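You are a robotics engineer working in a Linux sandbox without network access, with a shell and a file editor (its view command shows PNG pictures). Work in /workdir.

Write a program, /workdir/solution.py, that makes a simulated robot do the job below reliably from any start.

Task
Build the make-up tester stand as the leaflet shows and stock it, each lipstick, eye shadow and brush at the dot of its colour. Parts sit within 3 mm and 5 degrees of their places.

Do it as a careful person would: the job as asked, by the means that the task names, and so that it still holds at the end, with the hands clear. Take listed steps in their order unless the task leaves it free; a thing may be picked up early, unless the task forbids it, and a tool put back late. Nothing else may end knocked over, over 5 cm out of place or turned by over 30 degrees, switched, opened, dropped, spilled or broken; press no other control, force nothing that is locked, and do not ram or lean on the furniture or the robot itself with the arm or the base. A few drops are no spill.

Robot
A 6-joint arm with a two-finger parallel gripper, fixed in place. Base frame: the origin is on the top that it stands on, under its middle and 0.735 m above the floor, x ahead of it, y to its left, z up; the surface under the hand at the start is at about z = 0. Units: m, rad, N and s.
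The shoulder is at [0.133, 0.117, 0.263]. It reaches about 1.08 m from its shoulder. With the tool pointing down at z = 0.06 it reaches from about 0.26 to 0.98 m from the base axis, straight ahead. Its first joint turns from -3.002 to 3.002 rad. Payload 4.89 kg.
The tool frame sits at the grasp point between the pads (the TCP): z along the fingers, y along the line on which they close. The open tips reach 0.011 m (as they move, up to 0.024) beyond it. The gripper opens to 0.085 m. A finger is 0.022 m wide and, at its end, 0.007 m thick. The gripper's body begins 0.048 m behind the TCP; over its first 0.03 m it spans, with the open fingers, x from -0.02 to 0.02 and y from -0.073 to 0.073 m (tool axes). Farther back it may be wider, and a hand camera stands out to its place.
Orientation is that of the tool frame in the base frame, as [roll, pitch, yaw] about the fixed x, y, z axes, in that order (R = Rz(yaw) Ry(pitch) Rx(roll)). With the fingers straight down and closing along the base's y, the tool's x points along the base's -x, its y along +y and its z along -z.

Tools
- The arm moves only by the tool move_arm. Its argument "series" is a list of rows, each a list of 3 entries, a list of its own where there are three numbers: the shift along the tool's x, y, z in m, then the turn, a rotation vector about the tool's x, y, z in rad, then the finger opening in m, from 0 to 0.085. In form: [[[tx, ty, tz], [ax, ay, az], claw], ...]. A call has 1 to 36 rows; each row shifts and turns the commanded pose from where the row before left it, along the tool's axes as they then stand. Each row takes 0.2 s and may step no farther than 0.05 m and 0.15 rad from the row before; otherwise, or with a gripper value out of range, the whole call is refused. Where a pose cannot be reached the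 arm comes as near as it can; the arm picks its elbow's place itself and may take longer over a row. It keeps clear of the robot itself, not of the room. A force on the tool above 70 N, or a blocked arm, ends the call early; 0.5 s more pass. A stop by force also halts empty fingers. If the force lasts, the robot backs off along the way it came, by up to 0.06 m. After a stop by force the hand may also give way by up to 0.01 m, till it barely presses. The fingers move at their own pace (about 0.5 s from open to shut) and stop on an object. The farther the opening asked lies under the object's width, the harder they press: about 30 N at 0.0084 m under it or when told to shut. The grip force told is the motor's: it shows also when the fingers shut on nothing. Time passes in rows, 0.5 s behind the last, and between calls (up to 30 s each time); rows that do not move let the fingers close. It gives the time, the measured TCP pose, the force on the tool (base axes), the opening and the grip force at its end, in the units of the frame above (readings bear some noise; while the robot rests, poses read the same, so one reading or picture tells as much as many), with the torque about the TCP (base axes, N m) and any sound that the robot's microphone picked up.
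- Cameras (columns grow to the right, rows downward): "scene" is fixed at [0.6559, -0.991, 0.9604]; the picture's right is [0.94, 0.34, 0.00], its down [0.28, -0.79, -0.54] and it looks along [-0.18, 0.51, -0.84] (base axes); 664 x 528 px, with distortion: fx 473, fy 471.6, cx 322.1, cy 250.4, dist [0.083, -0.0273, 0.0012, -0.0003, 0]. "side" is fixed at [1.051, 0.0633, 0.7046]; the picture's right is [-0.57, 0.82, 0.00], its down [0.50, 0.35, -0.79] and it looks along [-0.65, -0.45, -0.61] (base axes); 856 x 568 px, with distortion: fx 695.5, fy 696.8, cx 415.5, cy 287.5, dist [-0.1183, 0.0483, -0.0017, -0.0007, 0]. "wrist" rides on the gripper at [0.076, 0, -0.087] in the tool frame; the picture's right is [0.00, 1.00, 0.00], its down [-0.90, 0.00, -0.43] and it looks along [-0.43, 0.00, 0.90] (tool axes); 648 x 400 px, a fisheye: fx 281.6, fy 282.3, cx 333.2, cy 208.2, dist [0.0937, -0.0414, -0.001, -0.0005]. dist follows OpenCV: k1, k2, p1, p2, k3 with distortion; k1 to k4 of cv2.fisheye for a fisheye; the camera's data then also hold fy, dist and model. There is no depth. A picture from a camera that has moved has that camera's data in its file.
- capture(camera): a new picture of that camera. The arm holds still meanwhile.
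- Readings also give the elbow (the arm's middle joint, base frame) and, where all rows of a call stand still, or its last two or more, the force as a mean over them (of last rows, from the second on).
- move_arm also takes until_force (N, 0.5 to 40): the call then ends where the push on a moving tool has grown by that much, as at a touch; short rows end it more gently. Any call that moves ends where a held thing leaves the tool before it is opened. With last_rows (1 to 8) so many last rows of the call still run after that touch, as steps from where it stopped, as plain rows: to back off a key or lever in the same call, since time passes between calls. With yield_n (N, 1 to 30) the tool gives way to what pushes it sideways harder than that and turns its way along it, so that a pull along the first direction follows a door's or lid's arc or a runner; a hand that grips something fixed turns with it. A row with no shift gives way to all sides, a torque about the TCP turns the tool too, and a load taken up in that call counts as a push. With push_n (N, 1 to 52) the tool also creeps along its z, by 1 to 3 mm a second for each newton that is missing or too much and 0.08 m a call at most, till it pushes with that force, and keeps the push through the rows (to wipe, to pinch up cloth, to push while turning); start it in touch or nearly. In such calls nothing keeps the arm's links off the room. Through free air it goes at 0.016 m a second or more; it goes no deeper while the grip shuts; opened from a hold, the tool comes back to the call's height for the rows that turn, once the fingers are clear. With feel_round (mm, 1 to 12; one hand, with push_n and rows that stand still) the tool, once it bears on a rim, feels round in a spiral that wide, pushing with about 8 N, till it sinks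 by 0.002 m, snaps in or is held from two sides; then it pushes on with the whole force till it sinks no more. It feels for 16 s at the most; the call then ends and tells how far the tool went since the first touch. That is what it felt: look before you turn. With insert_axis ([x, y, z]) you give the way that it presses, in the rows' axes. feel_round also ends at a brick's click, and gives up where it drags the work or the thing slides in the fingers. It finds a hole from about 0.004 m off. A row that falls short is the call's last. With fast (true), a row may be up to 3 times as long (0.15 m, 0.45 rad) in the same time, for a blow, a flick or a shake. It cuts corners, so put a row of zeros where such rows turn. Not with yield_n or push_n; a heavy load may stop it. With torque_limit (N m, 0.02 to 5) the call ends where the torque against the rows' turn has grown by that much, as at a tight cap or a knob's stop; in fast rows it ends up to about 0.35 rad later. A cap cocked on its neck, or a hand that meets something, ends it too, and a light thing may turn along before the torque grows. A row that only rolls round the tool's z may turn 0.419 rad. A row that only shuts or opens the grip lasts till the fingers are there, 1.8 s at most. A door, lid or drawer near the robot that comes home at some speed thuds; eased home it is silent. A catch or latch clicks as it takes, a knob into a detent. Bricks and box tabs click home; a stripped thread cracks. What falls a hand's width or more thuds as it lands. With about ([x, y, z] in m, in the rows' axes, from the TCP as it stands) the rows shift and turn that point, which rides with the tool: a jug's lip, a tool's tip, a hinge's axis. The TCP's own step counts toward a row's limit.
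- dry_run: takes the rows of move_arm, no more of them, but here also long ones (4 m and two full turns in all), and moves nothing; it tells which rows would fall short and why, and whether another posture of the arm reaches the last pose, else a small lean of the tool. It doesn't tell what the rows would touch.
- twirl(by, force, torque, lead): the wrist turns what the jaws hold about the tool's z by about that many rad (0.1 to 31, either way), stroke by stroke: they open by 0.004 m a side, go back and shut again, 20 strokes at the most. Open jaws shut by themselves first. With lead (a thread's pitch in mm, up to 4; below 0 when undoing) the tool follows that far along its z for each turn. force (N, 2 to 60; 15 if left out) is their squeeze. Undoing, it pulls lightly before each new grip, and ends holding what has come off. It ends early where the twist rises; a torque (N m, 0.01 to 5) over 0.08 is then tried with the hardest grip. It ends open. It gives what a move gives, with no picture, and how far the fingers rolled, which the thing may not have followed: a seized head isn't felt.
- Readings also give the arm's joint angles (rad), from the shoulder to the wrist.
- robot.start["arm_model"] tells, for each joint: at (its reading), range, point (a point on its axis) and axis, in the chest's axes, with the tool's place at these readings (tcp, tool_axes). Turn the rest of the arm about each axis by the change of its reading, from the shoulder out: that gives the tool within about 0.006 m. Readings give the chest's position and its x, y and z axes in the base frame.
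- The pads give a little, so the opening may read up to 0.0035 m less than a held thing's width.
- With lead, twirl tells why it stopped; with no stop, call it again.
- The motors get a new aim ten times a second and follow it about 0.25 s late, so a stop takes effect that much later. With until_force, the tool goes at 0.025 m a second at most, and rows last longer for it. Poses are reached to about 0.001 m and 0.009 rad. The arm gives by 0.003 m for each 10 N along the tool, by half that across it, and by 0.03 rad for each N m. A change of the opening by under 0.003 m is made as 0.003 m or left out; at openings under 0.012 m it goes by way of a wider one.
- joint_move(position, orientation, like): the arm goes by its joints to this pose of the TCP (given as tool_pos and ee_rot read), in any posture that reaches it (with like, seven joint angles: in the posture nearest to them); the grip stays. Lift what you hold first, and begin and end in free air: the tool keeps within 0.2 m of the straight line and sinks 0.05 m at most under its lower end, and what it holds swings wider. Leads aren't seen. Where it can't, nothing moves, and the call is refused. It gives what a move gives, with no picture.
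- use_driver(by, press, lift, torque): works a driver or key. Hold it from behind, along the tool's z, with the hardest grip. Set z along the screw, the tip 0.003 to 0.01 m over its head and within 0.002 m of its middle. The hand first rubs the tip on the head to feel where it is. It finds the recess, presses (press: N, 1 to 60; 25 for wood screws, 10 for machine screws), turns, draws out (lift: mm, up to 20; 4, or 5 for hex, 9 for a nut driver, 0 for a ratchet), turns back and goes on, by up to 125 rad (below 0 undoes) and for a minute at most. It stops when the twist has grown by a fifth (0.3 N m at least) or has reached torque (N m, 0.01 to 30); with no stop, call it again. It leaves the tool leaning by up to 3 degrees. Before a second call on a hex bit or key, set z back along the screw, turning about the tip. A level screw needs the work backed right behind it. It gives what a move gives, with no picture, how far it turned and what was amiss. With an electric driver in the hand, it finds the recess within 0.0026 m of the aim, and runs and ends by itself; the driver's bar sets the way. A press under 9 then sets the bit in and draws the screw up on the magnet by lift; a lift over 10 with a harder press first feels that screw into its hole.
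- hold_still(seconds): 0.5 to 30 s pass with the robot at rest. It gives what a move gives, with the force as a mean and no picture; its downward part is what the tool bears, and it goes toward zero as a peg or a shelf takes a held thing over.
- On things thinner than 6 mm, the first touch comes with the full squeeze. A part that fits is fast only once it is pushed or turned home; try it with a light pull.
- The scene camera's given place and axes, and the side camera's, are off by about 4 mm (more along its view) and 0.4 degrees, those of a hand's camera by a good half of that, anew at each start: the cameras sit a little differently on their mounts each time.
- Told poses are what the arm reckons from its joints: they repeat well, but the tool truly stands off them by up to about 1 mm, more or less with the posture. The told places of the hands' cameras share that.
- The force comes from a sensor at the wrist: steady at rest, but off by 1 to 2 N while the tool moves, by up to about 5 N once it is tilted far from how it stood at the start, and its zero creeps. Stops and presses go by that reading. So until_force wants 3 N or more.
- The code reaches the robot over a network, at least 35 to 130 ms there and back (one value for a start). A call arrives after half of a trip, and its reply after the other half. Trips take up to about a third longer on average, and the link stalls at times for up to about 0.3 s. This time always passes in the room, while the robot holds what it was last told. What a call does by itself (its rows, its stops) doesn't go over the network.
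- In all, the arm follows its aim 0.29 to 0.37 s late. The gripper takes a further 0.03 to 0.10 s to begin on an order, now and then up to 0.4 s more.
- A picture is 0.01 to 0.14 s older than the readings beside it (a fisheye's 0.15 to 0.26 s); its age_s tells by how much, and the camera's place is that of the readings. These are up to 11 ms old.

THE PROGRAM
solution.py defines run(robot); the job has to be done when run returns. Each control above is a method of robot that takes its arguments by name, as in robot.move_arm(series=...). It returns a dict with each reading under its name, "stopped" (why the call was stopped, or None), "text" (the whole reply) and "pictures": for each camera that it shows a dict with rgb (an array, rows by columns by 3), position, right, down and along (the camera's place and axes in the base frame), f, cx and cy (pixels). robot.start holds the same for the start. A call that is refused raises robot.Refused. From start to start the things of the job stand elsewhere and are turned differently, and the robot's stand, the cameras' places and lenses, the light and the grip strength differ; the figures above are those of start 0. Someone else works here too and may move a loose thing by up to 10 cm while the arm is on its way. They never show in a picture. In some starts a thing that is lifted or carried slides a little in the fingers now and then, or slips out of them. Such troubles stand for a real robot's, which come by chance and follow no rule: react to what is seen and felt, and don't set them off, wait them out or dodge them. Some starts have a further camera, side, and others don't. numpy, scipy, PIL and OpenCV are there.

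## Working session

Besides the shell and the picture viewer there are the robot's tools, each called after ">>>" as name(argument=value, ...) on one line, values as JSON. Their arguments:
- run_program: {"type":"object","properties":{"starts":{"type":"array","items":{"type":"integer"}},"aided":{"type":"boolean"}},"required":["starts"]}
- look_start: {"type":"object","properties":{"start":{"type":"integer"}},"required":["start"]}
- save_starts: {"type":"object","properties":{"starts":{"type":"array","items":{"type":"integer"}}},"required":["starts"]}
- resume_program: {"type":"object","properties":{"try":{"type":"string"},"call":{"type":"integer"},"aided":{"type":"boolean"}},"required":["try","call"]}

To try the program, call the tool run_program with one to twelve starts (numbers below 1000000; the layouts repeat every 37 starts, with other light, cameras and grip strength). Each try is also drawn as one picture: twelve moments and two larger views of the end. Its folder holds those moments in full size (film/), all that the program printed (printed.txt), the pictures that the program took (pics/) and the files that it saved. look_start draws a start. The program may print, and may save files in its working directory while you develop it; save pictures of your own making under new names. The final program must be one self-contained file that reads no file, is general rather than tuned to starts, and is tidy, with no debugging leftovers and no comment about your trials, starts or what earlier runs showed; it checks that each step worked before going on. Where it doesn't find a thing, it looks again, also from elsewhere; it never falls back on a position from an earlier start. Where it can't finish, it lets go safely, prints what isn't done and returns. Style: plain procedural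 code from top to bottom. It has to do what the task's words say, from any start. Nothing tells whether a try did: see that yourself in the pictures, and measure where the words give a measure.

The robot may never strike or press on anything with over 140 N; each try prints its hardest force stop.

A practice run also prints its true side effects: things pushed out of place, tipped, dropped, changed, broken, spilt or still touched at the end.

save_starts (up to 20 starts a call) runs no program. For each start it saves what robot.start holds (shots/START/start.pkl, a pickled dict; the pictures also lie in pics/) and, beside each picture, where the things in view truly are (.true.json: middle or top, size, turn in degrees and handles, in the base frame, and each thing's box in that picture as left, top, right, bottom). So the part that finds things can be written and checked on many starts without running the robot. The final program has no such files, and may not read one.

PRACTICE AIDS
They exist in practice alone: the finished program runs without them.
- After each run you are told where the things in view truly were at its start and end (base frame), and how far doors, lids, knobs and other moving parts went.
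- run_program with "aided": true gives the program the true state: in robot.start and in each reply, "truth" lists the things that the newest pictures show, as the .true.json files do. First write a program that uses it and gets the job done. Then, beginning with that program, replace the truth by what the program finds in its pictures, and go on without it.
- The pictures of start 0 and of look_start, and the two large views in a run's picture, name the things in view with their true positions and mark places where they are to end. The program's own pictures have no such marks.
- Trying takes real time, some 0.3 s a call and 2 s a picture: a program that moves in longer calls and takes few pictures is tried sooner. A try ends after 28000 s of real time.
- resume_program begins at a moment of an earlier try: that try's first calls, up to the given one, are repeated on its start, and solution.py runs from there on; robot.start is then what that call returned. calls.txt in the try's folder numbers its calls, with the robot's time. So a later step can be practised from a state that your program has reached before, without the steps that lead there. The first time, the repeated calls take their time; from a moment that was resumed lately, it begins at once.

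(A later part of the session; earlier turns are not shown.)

View /workdir/v/a.png

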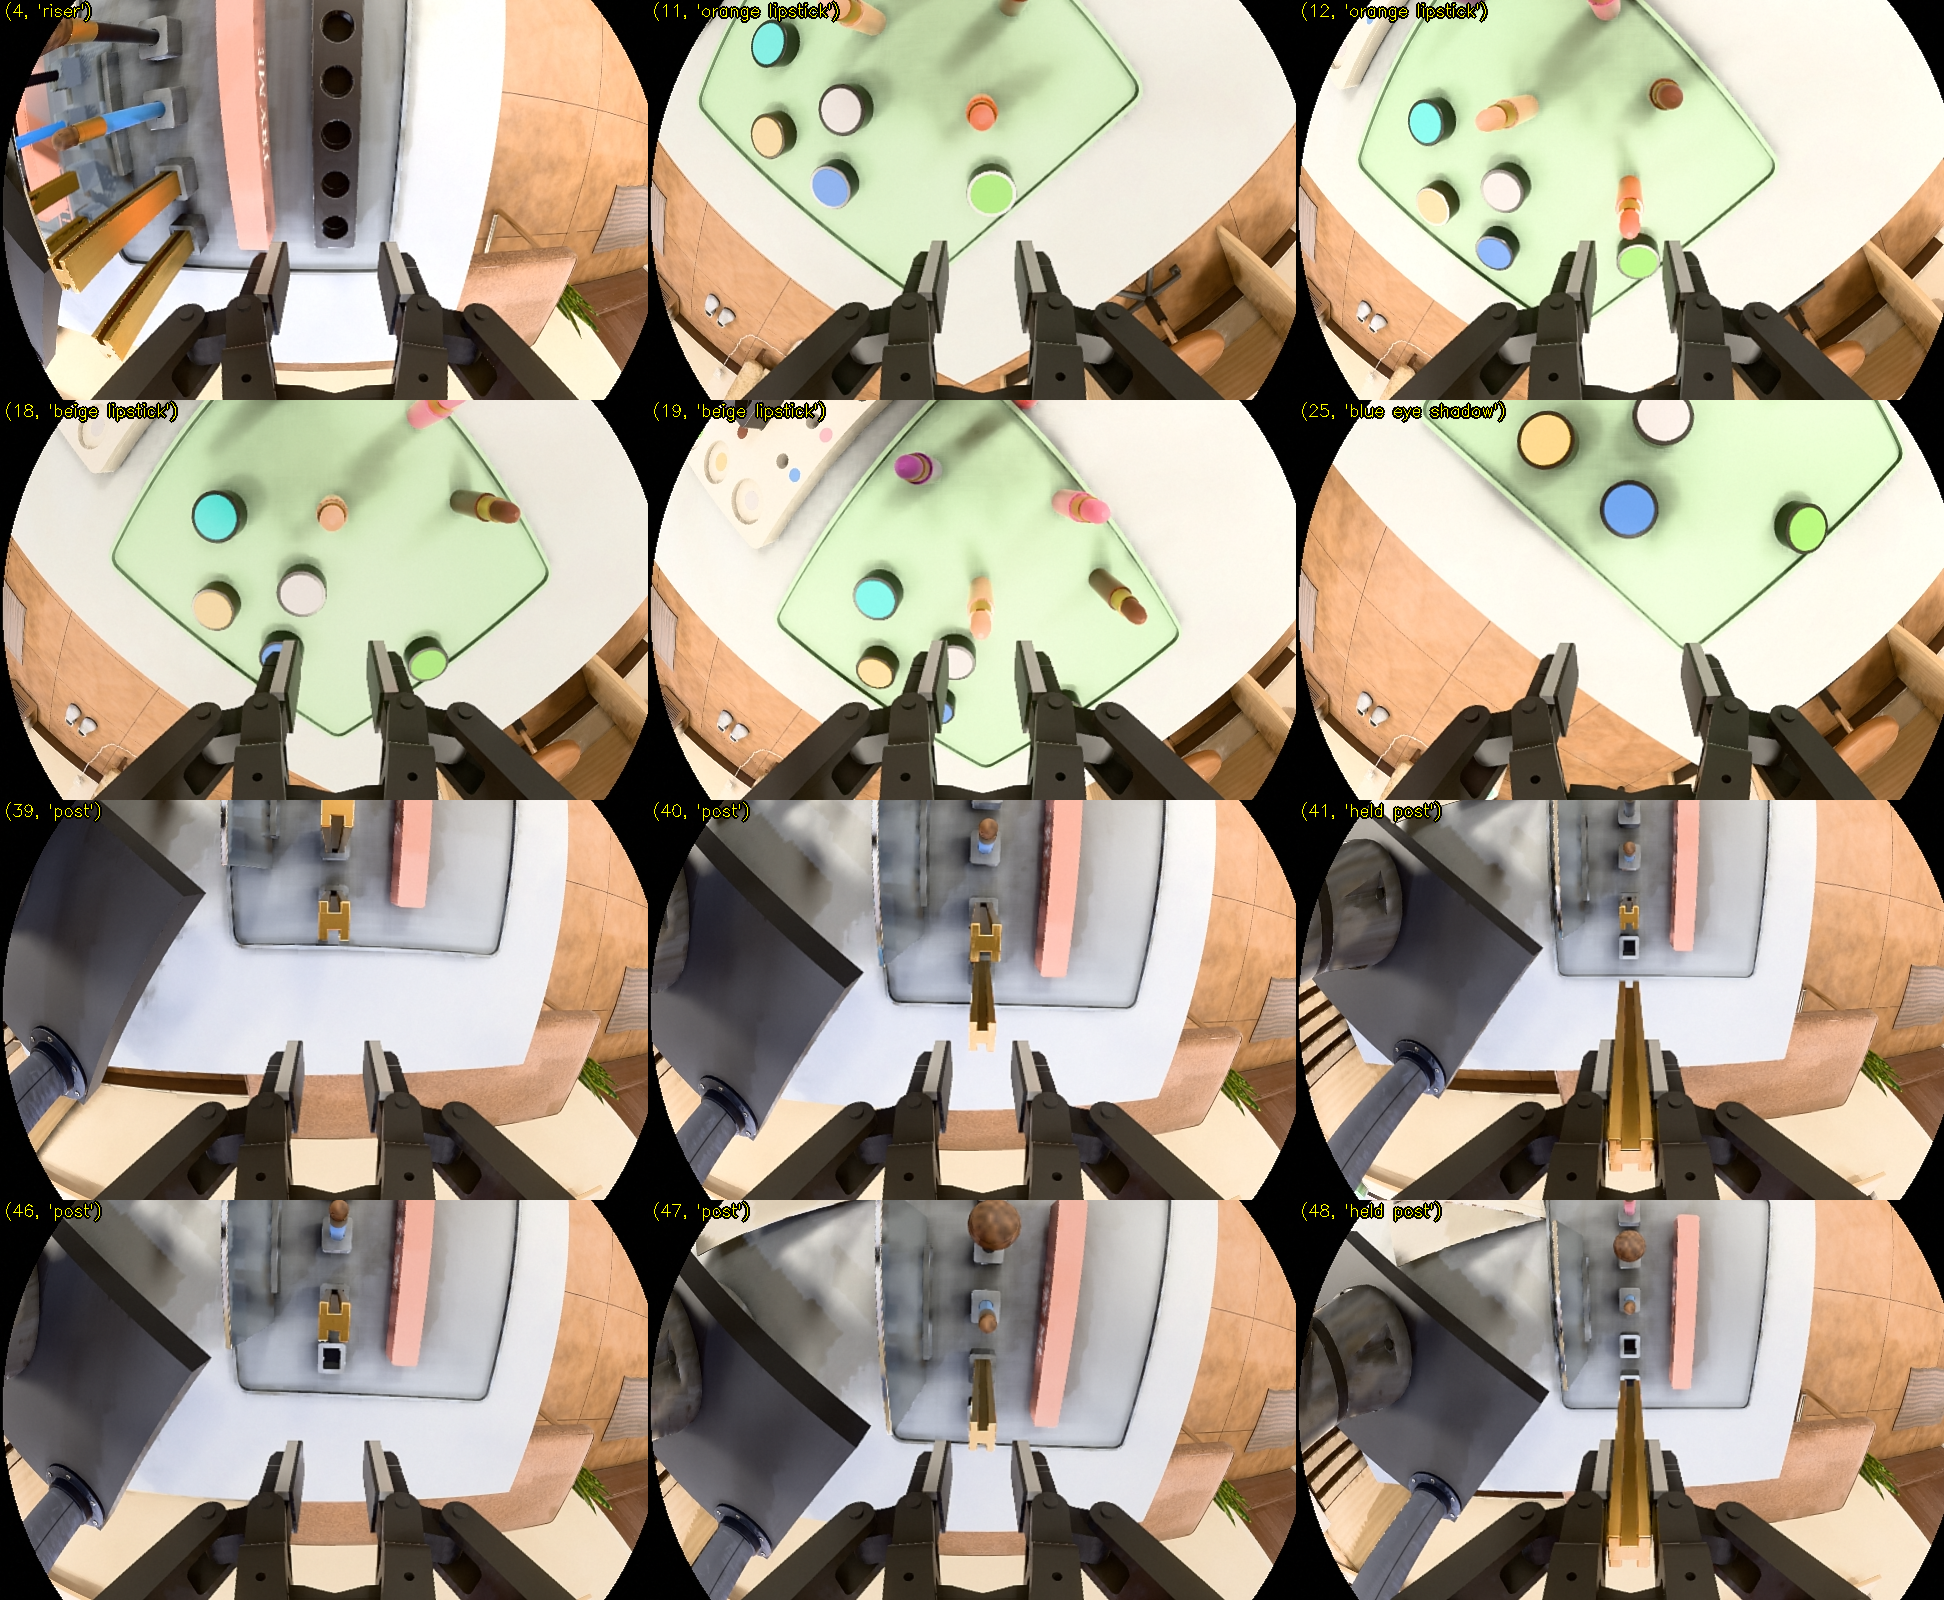

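```bash
cd /workdir; ls; ls src dev runs; cat src/a_head.py src/b_shapes.py
```

```text
dev
pics
runs
shots
solution.py
src
start0
v
dev:
_lib.py
ba.py
ba0.pkl
cam.py
dbg.py
exp1.py
exp_common.py
lib0.py
mont.py
t1.py
t2.py
tr.py
x0.pkl

runs:
003_start0
004_start0
005_start33
006_start33

src:
a_head.py
b_shapes.py
d_camera.py
e_arm.py
"""Build the make-up tester stand and stock it.

The steps follow the leaflet: riser, lipsticks, eye shadows, posts, mirror, header, brushes.
Every part is found in the hand camera's pictures, looked at again just before it is gripped,
measured in the fingers, felt into its seat and then looked at once more.

Lengths are in metres, except in the tables of shapes, which are in millimetres.
A pose is a 4 x 4 matrix in the robot's base frame. A part's origin is the middle of its foot.
"""
from types import SimpleNamespace

import cv2
import numpy as np
from scipy.optimize import least_squares, linear_sum_assignment
from scipy.spatial.transform import Rotation

MM = 0.001
X, Y, Z = np.eye(3)


# ------------------------------------------------------------------ geometry

def turn(vector):
    return Rotation.from_rotvec(vector).as_matrix()


def turn_of(matrix):
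    return Rotation.from_matrix(matrix).as_rotvec()


def pose_of(position=(0, 0, 0), axes=np.eye(3)):
    pose = np.eye(4)
    pose[:3, :3] = axes
    pose[:3, 3] = position
    return pose


def upright(x, y, z, yaw=0.0):
    return pose_of((x, y, z), turn(Z * yaw))


def shifted(pose, shift):
    return pose_of(pose[:3, 3] + shift, pose[:3, :3])


def inverse(pose):
    return pose_of(-pose[:3, 3] @ pose[:3, :3], pose[:3, :3].T)


def carried(pose, points):
    return np.asarray(points) @ pose[:3, :3].T + pose[:3, 3]


def yaw_of(pose):
    return np.arctan2(pose[1, 0], pose[0, 0])


def length(vectors):
    return np.linalg.norm(vectors, axis=-1)


def unit(vectors):
    return vectors / np.maximum(length(vectors), 1e-12)[..., None]


def wrapped(angle, period=2 * np.pi):
    return (angle + period / 2) % period - period / 2


def angle_between(a, b):
    return np.arccos(np.clip(unit(a) @ unit(b), -1, 1))


def circle(count):
    """Unit vectors all round the z axis."""
    angles = (np.arange(count) + 0.5) * 2 * np.pi / count
    return np.stack([np.cos(angles), np.sin(angles), 0 * angles], 1)


# ------------------------------------------------------------------ shapes
# A block is [middle x, y, z, half size x, y, z, radius of its upright edges].
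# An edge point is [place, direction, normal of one face, normal of the other face].

def block(x, y, z, radius=0.0):
    """A block from its spans in millimetres; a single number stands for a span about zero."""
    spans = np.array([(-s / 2, s / 2) if np.isscalar(s) else sorted(s) for s in (x, y, z)], float)
    return np.r_[spans.mean(1), np.ptp(spans, axis=1) / 2, radius] * MM


def rod(width, z):
    return block(width, width, z, width / 2)


def line_edge(a, b, face, other, step=3.0):
    a, b = np.array(a, float), np.array(b, float)
    count = max(2, int(length(b - a) / step))
    share = (np.arange(count)[:, None] + 0.75) / (count + 0.5)
    return np.hstack([(a + share * (b - a)) * MM, np.tile(np.r_[unit(b - a), face, other], (count, 1))])


def ring_edge(x, y, z, radius, face=Z, outward=False, count=20):
    out = circle(count)
    faces = np.tile(face, (count, 1)) * 1.0
    return np.hstack([(out * radius + (x, y, z)) * MM, np.cross(Z, out), faces, out if outward else faces])


def rim_edge(corners, z, step=3.0):
    """The outline of a figure on a face that looks up."""
    pairs = zip(corners, corners[1:] + corners[:1])
    return np.vstack([line_edge((*a, z), (*b, z), Z, Z, step) for a, b in pairs])


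def rectangle(x, y, long, wide):
    return [(x + i * long / 2, y + j * wide / 2) for i, j in ((-1, -1), (1, -1), (1, 1), (-1, 1))]


def box_edges(long, wide, high, step=4.0):
    half, middle, edges = np.array([long, wide, high]) / 2, Z * high / 2, []
    for along, first, second in ((X, Y, Z), (Y, Z, X), (Z, X, Y)):
        reach = along * (half - 1.0)
        for i in (-1, 1):
            for j in (-1, 1):
                at = middle + (i * first + j * second) * half
                edges.append(line_edge(at - reach, at + reach, i * first, j * second,
                                       min(step, length(reach) / 4)))
    return np.vstack(edges)


def block_points(blocks, step):
    """Points all over the faces of some blocks."""
    points = []
    for b in blocks:
        axes = [np.linspace(-h, h, int(np.ceil(2 * h / step)) + 1) for h in b[3:6]]
        grid = np.stack(np.meshgrid(*axes, indexing="ij"), -1).reshape(-1, 3)
        grid = grid[(np.abs(grid) > b[3:6] - 1e-9).any(1)]
        core = np.clip(grid[:, :2], b[6] - b[3:5], b[3:5] - b[6])
        over = grid[:, :2] - core
        grid[:, :2] = core + over * np.minimum(1, b[6] / np.maximum(length(over), 1e-9))[:, None]
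        points.append(grid + b[:3])
    return np.vstack(points)


def block_distance(points, blocks):
    """Signed distance of each point from the nearest of some blocks."""
    nearest = np.full(points.shape[:-1], np.inf)
    for b in blocks:
        q = np.abs(points - b[:3]) - b[3:6] + (b[6], b[6], 0)
        across = np.hypot(*np.maximum(q[..., :2], 0).T).T + np.minimum(q[..., :2].max(-1), 0) - b[6]
        outside = np.hypot(np.maximum(across, 0), np.maximum(q[..., 2], 0))
        nearest = np.minimum(nearest, outside + np.minimum(np.maximum(across, q[..., 2]), 0))
    return nearest


def blocks_hide(points, eye, blocks, grow):
    """Which points lie behind some blocks as seen from the eye."""
    hidden = np.zeros(len(points), bool)
    way = eye - points
    way[np.abs(way) < 1e-9] = 1e-9
    for b in blocks:
        half = b[3:6] + grow
        low, high = (b[:3] - half - points) / way, (b[:3] + half - points) / way
        enter, leave = np.minimum(low, high), np.maximum(low, high)
        if b[6] >= min(b[3], b[4]) - 1e-9:
            off, flat = points[:, :2] - b[:2], (way[:, :2] ** 2).sum(1)
            near = -(off * way[:, :2]).sum(1) / flat
            chord = np.sqrt(np.maximum(near ** 2 - ((off ** 2).sum(1) - half[0] ** 2) / flat, 0))
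            enter[:, :2], leave[:, :2] = (near - chord)[:, None], (near + chord)[:, None]
        hidden |= np.maximum(enter.max(1), 0) < np.minimum(leave.min(1), 1)
    return hidden


# The base, seen from its front: x to the right, y to the back.
BASE_TOP = 22.5
WELL_FLOOR = 16.5
ROW_X = -22.0
RISER_HOLES = [-82.5 + 33 * i for i in range(6)]
WELLS = [(-102.0 + 51 * i, -56.0) for i in range(5)]
LIPSTICK_DOTS = [(ROW_X + x, -19.0) for x in RISER_HOLES]
POST_HOLES = [(ROW_X - 82, 63.0), (ROW_X + 82, 63.0)]
BRUSH_HOLES = [(110.0, -10.0), (110.0, 26.0), (110.0, 62.0)]
BRUSH_DOTS = [(125.5, y) for _, y in BRUSH_HOLES]


def base_shape():
    edges = [ring_edge(x, y, BASE_TOP, 6.0) for x, y in LIPSTICK_DOTS]
    edges += [ring_edge(x, y, WELL_FLOOR, 7.8) for x, y in WELLS[:4]]
    edges += [ring_edge(x, y, BASE_TOP, 4.9) for x, y in BRUSH_DOTS]
    edges += [ring_edge(x, y, BASE_TOP, 5.6) for x, y in BRUSH_HOLES]
    edges += [rim_edge(rectangle(x, y, 18.4, 14.4), BASE_TOP, 2.0) for x, y in POST_HOLES]
    return SimpleNamespace(blocks=[block(270, 164, (0, BASE_TOP), 10)], edges=np.vstack(edges), profile=[])


def riser_shape():
    edges = [ring_edge(x, 0, 28, 9.6, count=24) for x in RISER_HOLES] + [box_edges(200, 30, 28)]
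    return SimpleNamespace(blocks=[block(200, 30, (0, 28))], edges=np.vstack(edges), profile=[])


def lipstick_shape():
    edges = [ring_edge(0, 0, 0, 8.8, -Z, True), ring_edge(0, 0, 38, 8.7, Z, True),
             ring_edge(0, 0, 38, 7.4, 0 * Z, True), ring_edge(0, 0, 52, 7.3, Z, True),
             ring_edge(0, 0, 52, 6.0, 0 * Z, True)]
    profile = [[(1, 8.8), (37, 8.8)], [(39, 7.3), (51, 7.3)], [(53, 6), (62, 6), (67, 4.9), (70.5, 2.9), (72, 0.5)]]
    return SimpleNamespace(blocks=[rod(17.6, (0, 38)), rod(14.6, (38, 52)), rod(12, (52, 68)), rod(7, (68, 72))],
                           edges=np.vstack(edges), profile=profile)


def shadow_shape():
    edges = [ring_edge(0, 0, 0, 18, -Z, True, 36), ring_edge(0, 0, 17.5, 18, Z, True, 48),
             ring_edge(0, 0, 18, 15, count=48)]
    return SimpleNamespace(blocks=[rod(36, (0, 18))], edges=np.vstack(edges), profile=[[(1, 18), (17, 18)]])


def post_shape():
    side = [(9, -7), (9, -2.8), (4, -2.8), (4, 2.8), (9, 2.8), (9, 7)]
    section = side + [(-x, -y) for x, y in side]
    edges = [rim_edge(section, 134, 1.5)]
    edges += [line_edge((9 * i, 7 * j, 2), (9 * i, 7 * j, 132), X * i, Y * j) for i in (-1, 1) for j in (-1, 1)]
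    edges += [line_edge((-8, 7 * j, 0), (8, 7 * j, 0), -Z, Y * j, 2.0) for j in (-1, 1)]
    return SimpleNamespace(blocks=[block(18, 14, (0, 134))], edges=np.vstack(edges), profile=[])


def mirror_shape():
    return SimpleNamespace(blocks=[block(154, 3, (0, 102))], edges=box_edges(154, 3, 102), profile=[])


def header_shape():
    return SimpleNamespace(blocks=[block(198, 22, (0, 32))], edges=box_edges(198, 22, 32), profile=[])


def brush_shape(ferrule, head, tall):
    bulge = 100 + 0.58 * (tall - 100)
    crown = [(bulge + (tall - bulge) * np.sin(a), head / 2 * np.cos(a)) for a in (0.5, 1.0, 1.45)]
    profile = [[(1, 5.2), (79, 5.2)], [(81, 5.2), (99, ferrule / 2)],
               [(101, ferrule / 2), ((100 + bulge) / 2, 0.42 * head), (bulge, head / 2)] + crown]
    edges = [ring_edge(0, 0, 0, 5.2, -Z, True, 16), ring_edge(0, 0, 80, 5.2, 0 * Z, True, 16),
             ring_edge(0, 0, 100, ferrule / 2, 0 * Z, True, 16)]
    blocks = [rod(10.4, (0, 84)), rod(ferrule, (84, 102)), rod(0.75 * head, (102, tall)), rod(head, (109, tall - 6))]
    return SimpleNamespace(blocks=blocks, edges=np.vstack(edges), profile=profile)


def tip_reach(gap):
    """How far the finger tips stand out beyond the TCP at this opening."""
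    return 0.011 + np.sqrt(0.0575 ** 2 - (gap / 2 - 0.0055) ** 2) - 0.044


def hand_blocks(gap):
    """The hand in the tool frame. The two pads come first."""
    side, tip = gap / 2 / MM, tip_reach(gap) / MM
    knuckle = 64 + 0.25 * side
    blocks = [block(22, (s * side, s * (side + 7.5)), (tip - 37.5, tip)) for s in (-1, 1)]
    for s in (-1, 1):
        blocks += [block(15, (s * (side + 5), s * (side + 13)), (tip - 38, tip - 16)),
                   block(27, (s * (side + 1), s * (side + 31)), (tip - 56, tip - 37)),
                   block(38, (s * (0.5 * side + 6), s * (0.5 * (side + 31 + knuckle))), (tip - 72, tip - 50))]
    return blocks + [block(40, 2 * knuckle, (-98, -58)), block(40, 56, (-60, -48)), rod(78, (-242, -86)),
                     block((36, 98), 30, (-127, -84)), block((-60, -36), 38, (-127, -80))]
```

```bash
cd /workdir; cat src/d_camera.py src/e_arm.py
```

```text
# ------------------------------------------------------------------ pictures

def make_view(picture, mount=None, hand=None, gap=0.085):
    """A picture with its camera. The mount is the hand camera's measured offset from its told place."""
    told = pose_of(picture["position"], np.array([picture["right"], picture["down"], picture["along"]]).T)
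    image = cv2.GaussianBlur(np.asarray(picture["rgb"], np.float32), (0, 0), 0.6)
    return SimpleNamespace(image=image, told=told, pose=told if mount is None else told @ mount,
                           focal=np.array([picture["f"], picture.get("fy", picture["f"])]),
                           middle=np.array([picture["cx"], picture["cy"]]),
                           dist=np.array(picture.get("dist", np.zeros(5)), float),
                           fisheye=picture.get("model") == "fisheye", hand=hand, gap=gap)


def project(view, points):
    """Pixels of points; those outside the lens's field come out far off the picture."""
    x, y, z = np.moveaxis((points - view.pose[:3, 3]) @ view.pose[:3, :3], -1, 0)
    k, radius = view.dist, np.maximum(np.hypot(x, y), 1e-12)
    angle = np.arctan2(radius, z)
    if view.fisheye:
        a = angle ** 2
        scale = angle * (1 + a * (k[0] + a * (k[1] + a * (k[2] + a * k[3])))) / radius
        flat = np.stack([x * scale, y * scale], -1)
    else:
        x, y = x / np.maximum(z, 1e-6), y / np.maximum(z, 1e-6)
        a = np.minimum(x * x + y * y, 4)
        scale = 1 + a * (k[0] + a * (k[1] + a * k[4]))
        flat = np.stack([x * scale + 2 * k[2] * x * y + k[3] * (a + 2 * x * x),
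                         y * scale + 2 * k[3] * x * y + k[2] * (a + 2 * y * y)], -1)
    return np.where(angle[..., None] < (1.04 if view.fisheye else 0.8), flat * view.focal + view.middle, -1000.0)


def rays(view, pixels):
    lens = np.array([[view.focal[0], 0, view.middle[0]], [0, view.focal[1], view.middle[1]], [0, 0, 1]])
    undo = cv2.fisheye.undistortPoints if view.fisheye else cv2.undistortPoints
    flat = undo(np.array(pixels, float).reshape(-1, 1, 2), lens, view.dist).reshape(-1, 2)
    return unit(np.c_[flat, np.ones(len(flat))] @ view.pose[:3, :3].T)


def sample(image, pixels):
    flat = pixels.reshape(-1, 2).astype(np.float32)
    padded = np.vstack([flat, np.zeros((1024 - len(flat) % 1024, 2), np.float32)]).reshape(-1, 1024, 2)
    values = cv2.remap(image, padded, None, cv2.INTER_LINEAR, borderMode=cv2.BORDER_REPLICATE)
    return values.reshape((-1,) + image.shape[2:])[:len(flat)].reshape(pixels.shape[:-1] + image.shape[2:])


def in_picture(view, pixels, border=3):
    high, wide = view.image.shape[:2]
    return ((pixels > border) & (pixels < (wide - 1 - border, high - 1 - border))).all(-1)


def in_sight(view, points, screens):
    """Which points the view shows, with the hand and the screens (pairs of pose and blocks) in the way."""
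    seen = in_picture(view, project(view, points))
    eye = view.pose[:3, 3]
    if view.hand is not None:
        screens = list(screens) + [(view.hand, hand_blocks(view.gap)[:-3])]
    for pose, blocks in screens:
        back = inverse(pose)
        seen &= ~blocks_hide(carried(back, points), carried(back, eye), blocks, 0.0008)
    return seen


# ------------------------------------------------------------------ fitting a shape to the edges in pictures

def outline(shape, eye):
    """The shape's edge points and their directions that face an eye given in its own frame."""
    places, ways = shape.edges[:, :3], shape.edges[:, 3:6]
    sight = unit(eye - places)
    facing = np.maximum((sight * shape.edges[:, 6:9]).sum(1), (sight * shape.edges[:, 9:]).sum(1)) > 0.06
    places, ways = [places[facing]], [ways[facing]]
    distance, bearing = np.hypot(eye[0], eye[1]), np.arctan2(eye[1], eye[0])
    for stretch in shape.profile:
        for (z0, r0), (z1, r1) in zip(stretch, stretch[1:]):
            count = max(1, int(np.hypot(z1 - z0, r1 - r0) / 1.5))
            share = (np.arange(count) + 0.5) / count
            z, r = (z0 + share * (z1 - z0)) * MM, (r0 + share * (r1 - r0)) * MM
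            graze = (r + (r1 - r0) / (z1 - z0) * (eye[2] - z)) / max(distance, 1e-6)
            z, r, graze = (v[np.abs(graze) < 0.98] for v in (z, r, graze))
            for side in (-1, 1):
                a = bearing + side * np.arccos(graze)
                places.append(np.stack([r * np.cos(a), r * np.sin(a), z], 1))
                normal = np.stack([np.cos(a), np.sin(a), 0 * a - (r1 - r0) / (z1 - z0)], 1)
                ways.append(unit(np.cross(normal, eye - places[-1])))
    places, ways = np.vstack(places), np.vstack(ways)
    free = ~blocks_hide(places + unit(eye - places) * 0.002, eye, getattr(shape, "solid", shape.blocks), -0.0012)
    return places[free], ways[free]


def edge_strength(view, shape, pose, screens, reach):
    """For each edge point in sight: its place, its pixel, its normal, and the contrast along that normal."""
    places, ways = outline(shape, carried(inverse(pose), view.pose[:3, 3]))
    seen = in_sight(view, carried(pose, places), screens)
    places, ways = places[seen], ways[seen]
    pixels = project(view, carried(pose, places))
    along = unit(project(view, carried(pose, places + ways * 1e-4)) - pixels)
    normals = along[:, ::-1] * (1, -1)
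    steps = np.arange(-2 * reach - 3, 2 * reach + 4) / 2
    across = pixels[:, None] + steps[:, None] * normals[:, None]
    colours = sum(sample(view.image, across + s * along[:, None]) for s in (-0.8, 0, 0.8)) / 3
    colours = 16 * np.sqrt(colours + 8)
    contrast = length(colours[:, 3:] - colours[:, :-3])
    contrast = (contrast[:, 1:] + contrast[:, :-1]) / 2
    return places, pixels, normals, contrast, steps[2:-2]


def match_edges(view, shape, pose, screens, reach):
    """The picture's edge that lies next to each edge point of the shape, with a weight."""
    places, pixels, normals, contrast, steps = edge_strength(view, shape, pose, screens, reach)
    left, middle, right = contrast[:, :-2], contrast[:, 1:-1], contrast[:, 2:]
    merit = np.minimum(middle, 40 + 0.2 * middle) * np.exp(-0.5 * (steps[1:-1] / (0.7 * reach)) ** 2)
    best = (merit * (middle >= left) * (middle > right)).argmax(1)[:, None]
    left, middle, right = (np.take_along_axis(v, best, 1)[:, 0] for v in (left, middle, right))
    offset = steps[1:-1][best[:, 0]] + 0.25 * (right - left) / np.maximum(2 * middle - left - right, 1e-6)
    weights = np.clip((middle - 4) / 16, 0, 1) * (middle >= left) * (middle > right)
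    return SimpleNamespace(view=view, places=places, normals=normals, weights=weights,
                           pixels=pixels + normals * np.clip(offset, -reach, reach)[:, None])


def edge_errors(match, pose):
    return ((project(match.view, carried(pose, match.places)) - match.pixels) * match.normals).sum(1)


def nudged(pose, change, axes, pivot):
    """A pose after a shift and a turn, both in the given axes, the turn about a point of the part."""
    spin, centre = turn(axes @ change[3:]), carried(pose, pivot)
    return pose_of(centre + spin @ (pose[:3, 3] - centre) + axes @ change[:3], spin @ pose[:3, :3])


def fit_shape(views, shape, guess, freedom, screens=(), axes=np.eye(3), pivot=np.zeros(3), reaches=(6, 4, 3, 2, 2)):
    """The pose near a guess at which a shape's edges lie on those of the pictures.

    The freedom says how far the pose may be off in each of its six ways. The result holds the pose,
    the share of the edge points that found their edge, their number, and the doubt left in each way.
    """
    freedom, change = np.array(freedom, float), np.zeros(6)
    for reach in reaches:
        matches = [match_edges(v, shape, nudged(guess, change * freedom, axes, pivot), screens, reach) for v in views]
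        weights = np.concatenate([m.weights for m in matches])
        if len(weights) < 8:
            return SimpleNamespace(pose=guess, share=0.0, count=0, doubt=freedom)

        def errors(c):
            pose = nudged(guess, c * freedom, axes, pivot)
            return np.concatenate([edge_errors(m, pose) for m in matches])

        slopes = np.stack([(errors(change + 1e-3 * e) - errors(change)) / 1e-3 for e in np.eye(6)], 1)
        for _ in range(4):
            error = errors(change)
            trust = weights / (1 + (error / (0.22 * reach)) ** 2) ** 2
            stiffness = slopes.T @ (slopes * trust[:, None]) + np.eye(6)
            change = change - np.linalg.solve(stiffness, slopes.T @ (trust * error) + change)
    found = (np.abs(errors(change)) < 0.8) * np.minimum(1, 2 * weights)
    return SimpleNamespace(pose=nudged(guess, change * freedom, axes, pivot), share=found.mean(), count=found.sum(),
                           doubt=np.sqrt(np.diag(np.linalg.inv(stiffness))) * freedom)


# ------------------------------------------------------------------ the arm

SHOULDER = np.array([0.06, 0.0, 0.263])
UPPER_ARM, FOREARM, SIDE_STEP, WRIST_STEP, HAND_LENGTH = 0.425, 0.392, 0.134, 0.1, 0.242
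JOINT_LOW = np.array([-2.85, -1.5, 0.22, -1.0, 0.35, -2.9])
JOINT_HIGH = np.array([2.85, 1.8, 2.7, 4.6, 2.8, 2.9])
OPEN = 0.085


def joints_at(pose):
    """The six joint angles that put the tool at a pose with the elbow up, or None if it is out of reach."""
    wrist = pose[:3, 3] - HAND_LENGTH * pose[:3, 2] - SHOULDER
    span = np.hypot(wrist[0], wrist[1])
    if span < SIDE_STEP + 0.05:
        return None
    swing = np.arctan2(wrist[1], wrist[0]) - np.arcsin(SIDE_STEP / span)
    local = turn(-Z * swing)
    (ax, _, az), (wx, _, wz), (ahead, _, up) = local @ pose[:3, 0], local @ pose[:3, 2], local @ wrist
    pitch, lean = np.arctan2(-wx, -wz), np.arcsin(np.clip(local[1] @ pose[:3, 2], -1, 1))
    ahead, up = ahead - WRIST_STEP * np.cos(pitch), up + WRIST_STEP * np.sin(pitch)
    bend = (ahead ** 2 + up ** 2 - UPPER_ARM ** 2 - FOREARM ** 2) / (2 * UPPER_ARM * FOREARM)
    if abs(bend) > 1:
        return None
    elbow = np.arccos(bend)
    lift = np.arctan2(ahead, up) - np.arctan2(FOREARM * np.sin(elbow), UPPER_ARM + FOREARM * bend)
    zero = np.array([-np.cos(pitch), 0, np.sin(pitch)])
    roll = np.arctan2(local @ pose[:3, 0] @ np.cross(local @ pose[:3, 2], zero), ax * zero[0] + az * zero[2])
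    joints = np.array([swing, lift, elbow, lift + elbow - pitch, np.pi / 2 - lean, roll])
    return joints if (joints > JOINT_LOW).all() and (joints < JOINT_HIGH).all() else None


def arm_at(joints):
    """The tool's pose at these joint angles, and the points of shoulder, elbow, forearm's end and wrist."""
    swing, lift, elbow, flex, lean, roll = joints
    plane, pitch = turn(Z * swing), lift + elbow - flex
    upper = UPPER_ARM * np.array([np.sin(lift), 0, np.cos(lift)])
    lower = upper + FOREARM * np.array([np.sin(lift + elbow), 0, np.cos(lift + elbow)])
    axes = turn(Y * pitch) @ turn(X * (np.pi / 2 - lean)) @ np.diag([-1.0, 1, -1]) @ turn(Z * roll)
    wrist = lower + SIDE_STEP * Y + WRIST_STEP * turn(Y * pitch)[:, 0]
    points = np.array([SIDE_STEP * Y, upper + SIDE_STEP * Y, upper, lower, lower + SIDE_STEP * Y, wrist])
    pose = pose_of(SHOULDER + plane @ (wrist + HAND_LENGTH * axes[:, 2]), plane @ axes)
    return pose, SHOULDER + points @ plane.T


def hand_pose(reading):
    return pose_of(reading["tool_pos"], Rotation.from_euler("xyz", reading["ee_rot"]).as_matrix())


def between(a, b, share):
    spin = turn(share * turn_of(b[:3, :3] @ a[:3, :3].T))
    return pose_of(a[:3, 3] + share * (b[:3, 3] - a[:3, 3]), spin @ a[:3, :3])


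def apart(a, b):
    """Distance and angle between two poses."""
    return length(a[:3, 3] - b[:3, 3]), length(turn_of(a[:3, :3].T @ b[:3, :3]))


def note_reading(job, reading):
    job.reading, job.hand = reading, hand_pose(reading)


def move(job, poses, gap=None, step=0.04, rest=0, **options):
    """Lead the tool in straight lines through some poses; returns why it stopped early, or None."""
    job.gap = job.gap if gap is None else float(np.clip(gap, 0, OPEN))
    stations = [job.aim]
    for pose in poses:
        distance, angle = apart(stations[-1], pose)
        count, first = max(1, int(np.ceil(distance / step - 1e-6)), int(np.ceil(angle / 0.13))), stations[-1]
        stations += [between(first, pose, (i + 1) / count) for i in range(count)]
    stations += stations[-1:] * rest
    steps = [inverse(a) @ b for a, b in zip(stations, stations[1:])]
    rows = [[np.round(s[:3, 3], 7).tolist(), np.round(turn_of(s[:3, :3]), 7).tolist(), job.gap] for s in steps]
    for first in range(0, len(rows), 36):
        note_reading(job, job.robot.move_arm(series=rows[first:first + 36], **options))
        if job.reading["stopped"]:
            job.aim = job.hand
            return job.reading["stopped"]
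    job.aim = stations[-1]
    return None


def hold_still(job, seconds=0.5):
    note_reading(job, job.robot.hold_still(seconds=seconds))
    return np.array(job.reading["wrist_force"])


def snapshot(job):
    picture = job.robot.capture(camera="wrist")["pictures"]["wrist"]
    return make_view(picture, job.mount, job.hand, job.reading["finger_gap"])
```

```bash
cd /workdir; cat dev/exp_common.py dev/exp1.py dev/dbg.py dev/tr.py dev/mont.py
```

```text
import pickle
def P(*a): print(*[np.round(x,4).tolist() if isinstance(x,np.ndarray) else x for x in a])
def DOWN(x,y,z,yaw): return pose_of((x,y,z),turn(Z*yaw)@np.diag([1.,-1,-1]))
def goto(job,pose,gap=None,rest=2):
    q0=np.delete(job.reading['joint angles'],2); q1=joints_at(pose)
    n=int(np.ceil(np.abs(q1-q0).max()/0.12))+1
    path=[]
    for s in np.linspace(0,1,n+1)[1:]:
        p=arm_at(q0+(q1-q0)*s)[0]; p[2,3]=job.aim[2,3]+(pose[2,3]-job.aim[2,3])*s; path.append(p)
    path[-1]=pose
    return move(job,path,gap,rest=rest)
def up(job,z): 
    p=job.aim.copy(); p[2,3]=z; return move(job,[p],rest=1)
def snap(job,tag):
    v=snapshot(job); job.log.append((tag,v.told,v.hand,v.gap,job.reading['t'])); return v
def begin(robot):
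    job=SimpleNamespace(robot=robot,gap=OPEN,mount=np.eye(4),log=[]); note_reading(job,robot.start); job.aim=job.hand
    job.T={t['name']:t for t in robot.start['truth']} if isinstance(robot.start['truth'],list) else None
    return job
def tpose(t): return upright(t['centre'][0],t['centre'][1],t['foot_top_z'][0],np.radians(t['yaw']))
def over(p,z,yaw,back=0.05): return DOWN(p[0]-back*np.cos(yaw),p[1]-back*np.sin(yaw),z,yaw)
def calibrate(job,base):
    S=base_shape(); views=[]; q=joints_at(DOWN(*base[:2,3],0.15,np.pi))
    y0=yaw_of(base)+np.pi/2; y0=np.pi+q[0]+wrapped(y0-np.pi-q[0]+np.pi/2,np.pi)-np.pi/2
    for a,dx,z in ((0,-0.06,0.10),(0,0.06,0.14),(np.pi,0.06,0.10),(np.pi,-0.06,0.14)):
        goto(job,over(carried(base,[dx,0,0]),z,y0+a,0.04)); views.append(snap(job,'cal'))
    ms=[]
    for v in views:
        f=fit_shape([v],S,base,[0.01,0.01,0.005,0.01,0.01,0.05],reaches=(10,8,5,3,2)); P('cal',f.share,f.pose[:3,3])
        ms.append(match_edges(v,S,f.pose,(),2))
    def err(x):
        for m in ms: m.view.pose=m.view.told@pose_of(x[:3],turn(x[3:6]))
        return np.concatenate([edge_errors(m,upright(x[6],x[7],0,x[8]))*np.sqrt(m.weights) for m in ms]+[x[:3]/0.006,x[3:6]/0.012])
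    r=least_squares(err,np.r_[np.zeros(6),base[:2,3],yaw_of(base)],loss='cauchy',f_scale=0.4,x_scale=0.001)
    x=r.x; job.mount=pose_of(x[:3],turn(x[3:6])); P('mount',x[:3]*1000,np.degrees(x[3:6]),'med',np.median(np.abs(r.fun)))
    return upright(x[6],x[7],0,x[8])
def say(job,tag):
    t=job.reading['text'].split('\n'); extra=[l for l in t if not l.startswith(('stopped','mean','t:','tool_pos','ee_rot','wrist_f','ft_t','finger_g','grasp_f','joint','elbow','chest'))]
    r=job.reading; P(tag,'t',r['t'],r['tool_pos'],'F',r['wrist_force'],'T',r['ft_torque'],'gap',r['finger_gap'],r['grasp_force'],'|',str(r['stopped'])[11:55],'|',extra)
def best_yaw(p,z,yaws):
    c=[(abs(joints_at(DOWN(p[0],p[1],z,y))[5]),y) for y in yaws if joints_at(DOWN(p[0],p[1],z,y)) is not None]
    return min(c)[1]
def transfer(job,name,shape,guess,seat,h,w,rim,yaws_pick,yaws_place,off=(0,0),zlook=0.12,zc=0.16,feel=3,push=10):
    yaw=best_yaw(guess[:2,3],h,yaws_pick)
    goto(job,over(guess[:2,3],zc,yaw,0.06),w+0.014); goto(job,over(guess[:2,3],zlook,yaw,0.06)); v1=snap(job,name)
    goto(job,over(guess[:2,3],zlook,yaw,0.0)); v2=snap(job,name)
    f=fit_shape([v1,v2],shape,guess,[0.01,0.01,0.002,0.002,0.002,0.1 if len(yaws_pick)==2 else 1e-4]); P(name,f.pose[:3,3],f.share)
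    if len(yaws_pick)==2: yaw+=wrapped(yaw_of(f.pose)-yaw,np.pi)
    G=DOWN(*f.pose[:2,3],f.pose[2,3]+h,yaw)
    move(job,[shifted(G,Z*0.05),G],rest=1); move(job,[G],w-0.009,rest=3)
    held=inverse(job.hand)@f.pose; P('held',held[:3,3]*1000)
    up(job,zc); snap(job,'held '+name)
    yp=best_yaw(job.base[:2,3],h,[yaw_of(job.base)+y for y in yaws_place])
    goto(job,over(job.base[:2,3],zc,yp,0.03)); v=snap(job,'base')
    fb=fit_shape([v],base_shape(),job.base,[0.01,0.01,0.0003,0.001,0.001,0.05],[(job.hand@held,shape.blocks)]); P('base',fb.pose[:3,3],fb.share); job.base=fb.pose
    S=job.base@upright(seat[0]*MM,seat[1]*MM,rim*MM); 
    tgt=pose_of(S[:3,3]+carried(pose_of((0,0,0),job.base[:3,:3]),[off[0]*MM,off[1]*MM,0]),turn(Z*(yp-yaw+yaw_of(f.pose))))
    H=tgt@inverse(held)
    goto(job,shifted(H,Z*(zc-H[2,3]))); move(job,[shifted(H,Z*0.004)],rest=2); v=snap(job,'above '+name)
    P('err',(job.hand@held)[:3,3]*1000-tgt[:3,3]*1000)
    fh=fit_shape([v],shape,job.hand@held,[0.003,0.0003,0.003,0.003,0.03,0.003],axes=job.hand[:3,:3],pivot=inverse(held)[:3,3]); P('inhand',(inverse(job.hand)@fh.pose)[:3,3]*1000,turn_of(job.hand[:3,:3].T@fh.pose[:3,:3]@held[:3,:3].T),fh.share,fh.doubt*1000)
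    move(job,[shifted(H,-Z*0.03)],step=0.002,until_force=4); say(job,'touch'); P('foot z',(job.hand@held)[2,3]*1000)
    move(job,[job.aim],rest=5,push_n=push,feel_round=feel); say(job,'feel'); P('foot',carried(inverse(job.base),(job.hand@held)[:3,3])*1000)
    job.aim=job.hand; hold_still(job); say(job,'still'); snap(job,'in '+name)
    move(job,[job.aim],w+0.008,rest=3); up(job,zc); snap(job,'after '+name)
def run(robot):
    job=begin(robot); T=job.T
    up(job,0.25); b=tpose(T['tester stand base']); goto(job,over(b[:2,3],0.25,np.pi),0.0)
    job.base=calibrate(job,b)
    p=carried(job.base,[-0.02,0.045,0]); goto(job,DOWN(p[0],p[1],0.055,np.pi)); move(job,[DOWN(p[0],p[1],0.03,np.pi)],step=0.002,until_force=4); say(job,'touch base'); P(hold_still(job)); say(job,'still'); up(job,0.2)
    try:
        r=tpose(T['lipstick riser']); transfer(job,'riser',riser_shape(),r,(ROW_X,8),0.034,0.029,22.5,[yaw_of(r),yaw_of(r)+np.pi],[0,np.pi])
        Y4=[0,1.57,3.14,4.71]
        for n,i,off in (('orange lipstick',2,(0,0)),('beige lipstick',0,(1.2,0))):
            transfer(job,n,lipstick_shape(),tpose(T[n]),(ROW_X+RISER_HOLES[i],8),0.046,0.0176,44.5,Y4,[0,np.pi],off)
        for n,i,off in (('blue eye shadow',0,(0,0)),('green eye shadow',2,(0,1.2))):
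            transfer(job,n,shadow_shape(),tpose(T[n]),WELLS[i],0.031,0.036,22.5,Y4,[np.pi/2,-np.pi/2],off,zlook=0.11)
        R=tpose(T['eye brush']); y=[yaw_of(R),yaw_of(R)+np.pi]
        for x,i,off in ((-0.105,0,(0,0)),(-0.055,1,(0.8,0.8))):
            transfer(job,'post',post_shape(),R@upright(x,0,0),POST_HOLES[i],0.105,0.014,22.5,y,[0,np.pi],off,zlook=0.18,zc=0.27)
        #transfer(job,'mirror',mirror_shape(),R@upright(0,0.06,0),(ROW_X,63),0.1,0.003,138,y,[0,np.pi],zlook=0.17,zc=0.27)
    finally:
        pickle.dump((job.log,job.mount),open('log.pkl','wb'))
import json, glob, os, sys, pickle
import numpy as np, cv2
sys.path.insert(0,'/workdir/dev')
from mont import mont
from tr import truth, start
def lib(*parts):
    src=''.join(open(f).read() for f in sorted(glob.glob('/workdir/src/*.py')) if not parts or os.path.basename(f)[0] in parts)
    g={'__name__':'lib'}; exec(compile(src,'/workdir/dev/_lib.py','exec'),g); open('/workdir/dev/_lib.py','w').write(src); return g
def draw(L,view,items,scale=2,crop=None,hand=False,screens=()):
    im=cv2.resize(np.clip(view.image[...,::-1],0,255).astype(np.uint8),None,fx=scale,fy=scale,interpolation=cv2.INTER_CUBIC)
    allp=[]
    for shape,pose in items:
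        m=L['match_edges'](view,shape,pose,screens,2); e=L['edge_errors'](m,pose)
        px=L['project'](view,L['carried'](pose,m.places)); allp.append(px)
        for p,ee,w in zip(px,e,m.weights):
            cv2.circle(im,tuple(np.round(((p+.5)*scale-.5)*8).astype(int)),8,(0,255,0) if abs(ee)<0.8 and w>0.3 else (0,0,255),-1,cv2.LINE_AA,3)
    if hand:
        pts=L['block_points'](L['hand_blocks'](view.gap)[:-3],0.003)
        for p in L['project'](view,L['carried'](view.hand,pts)):
            if p[0]>0: im[min(max(int(p[1]*scale),0),im.shape[0]-1),min(int(p[0]*scale),im.shape[1]-1)]=(255,255,0)
    if crop:
        P=np.vstack(allp); c=(P.min(0)+P.max(0))/2 if len(P) else view.middle
        w,h=crop; x=int(np.clip(c[0]*scale-w/2,0,im.shape[1]-w)); y=int(np.clip(c[1]*scale-h/2,0,im.shape[0]-h)); im=im[y:y+h,x:x+w]
    return im
def pics(run):
    return sorted(glob.glob(f'/workdir/runs/{run}/pics/*_wrist.png'))[1:]
def picture(f):
    p=json.load(open(f[:-4]+'.json')); p['rgb']=cv2.imread(f)[...,::-1].copy(); return p
import json,glob,pickle
def truth(s):
    T={}
    for f in glob.glob(f'/workdir/shots/{s}/pics/*.true.json'):
        for t in json.load(open(f))['things']: T[t['name']]=t
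    return T
def start(s): return pickle.load(open(f'/workdir/shots/{s}/start.pkl','rb'))
import sys,cv2,numpy as np
def mont(files,out,cols=3,w=None,labels=None):
    ims=[cv2.imread(f) if isinstance(f,str) else f for f in files]
    if w: ims=[cv2.resize(i,(w,int(i.shape[0]*w/i.shape[1])),interpolation=cv2.INTER_AREA if w<i.shape[1] else cv2.INTER_CUBIC) for i in ims]
    H=max(i.shape[0] for i in ims);W=max(i.shape[1] for i in ims)
    rows=(len(ims)+cols-1)//cols
    M=np.zeros((rows*H,cols*W,3),np.uint8)
    for k,i in enumerate(ims):
        if i.ndim==2: i=cv2.cvtColor(i,cv2.COLOR_GRAY2BGR)
        i=i.copy()
        if labels: cv2.putText(i,str(labels[k]),(4,16),0,0.55,(0,0,0),3);cv2.putText(i,str(labels[k]),(4,16),0,0.55,(0,255,255),1)
        M[k//cols*H:k//cols*H+i.shape[0],k%cols*W:k%cols*W+i.shape[1]]=i
    cv2.imwrite(out,M)
if __name__=='__main__':
    mont(sys.argv[4:],sys.argv[1],int(sys.argv[2]),int(sys.argv[3]) or None,[f.split('/')[-1][:-4] for f in sys.argv[4:]])
```

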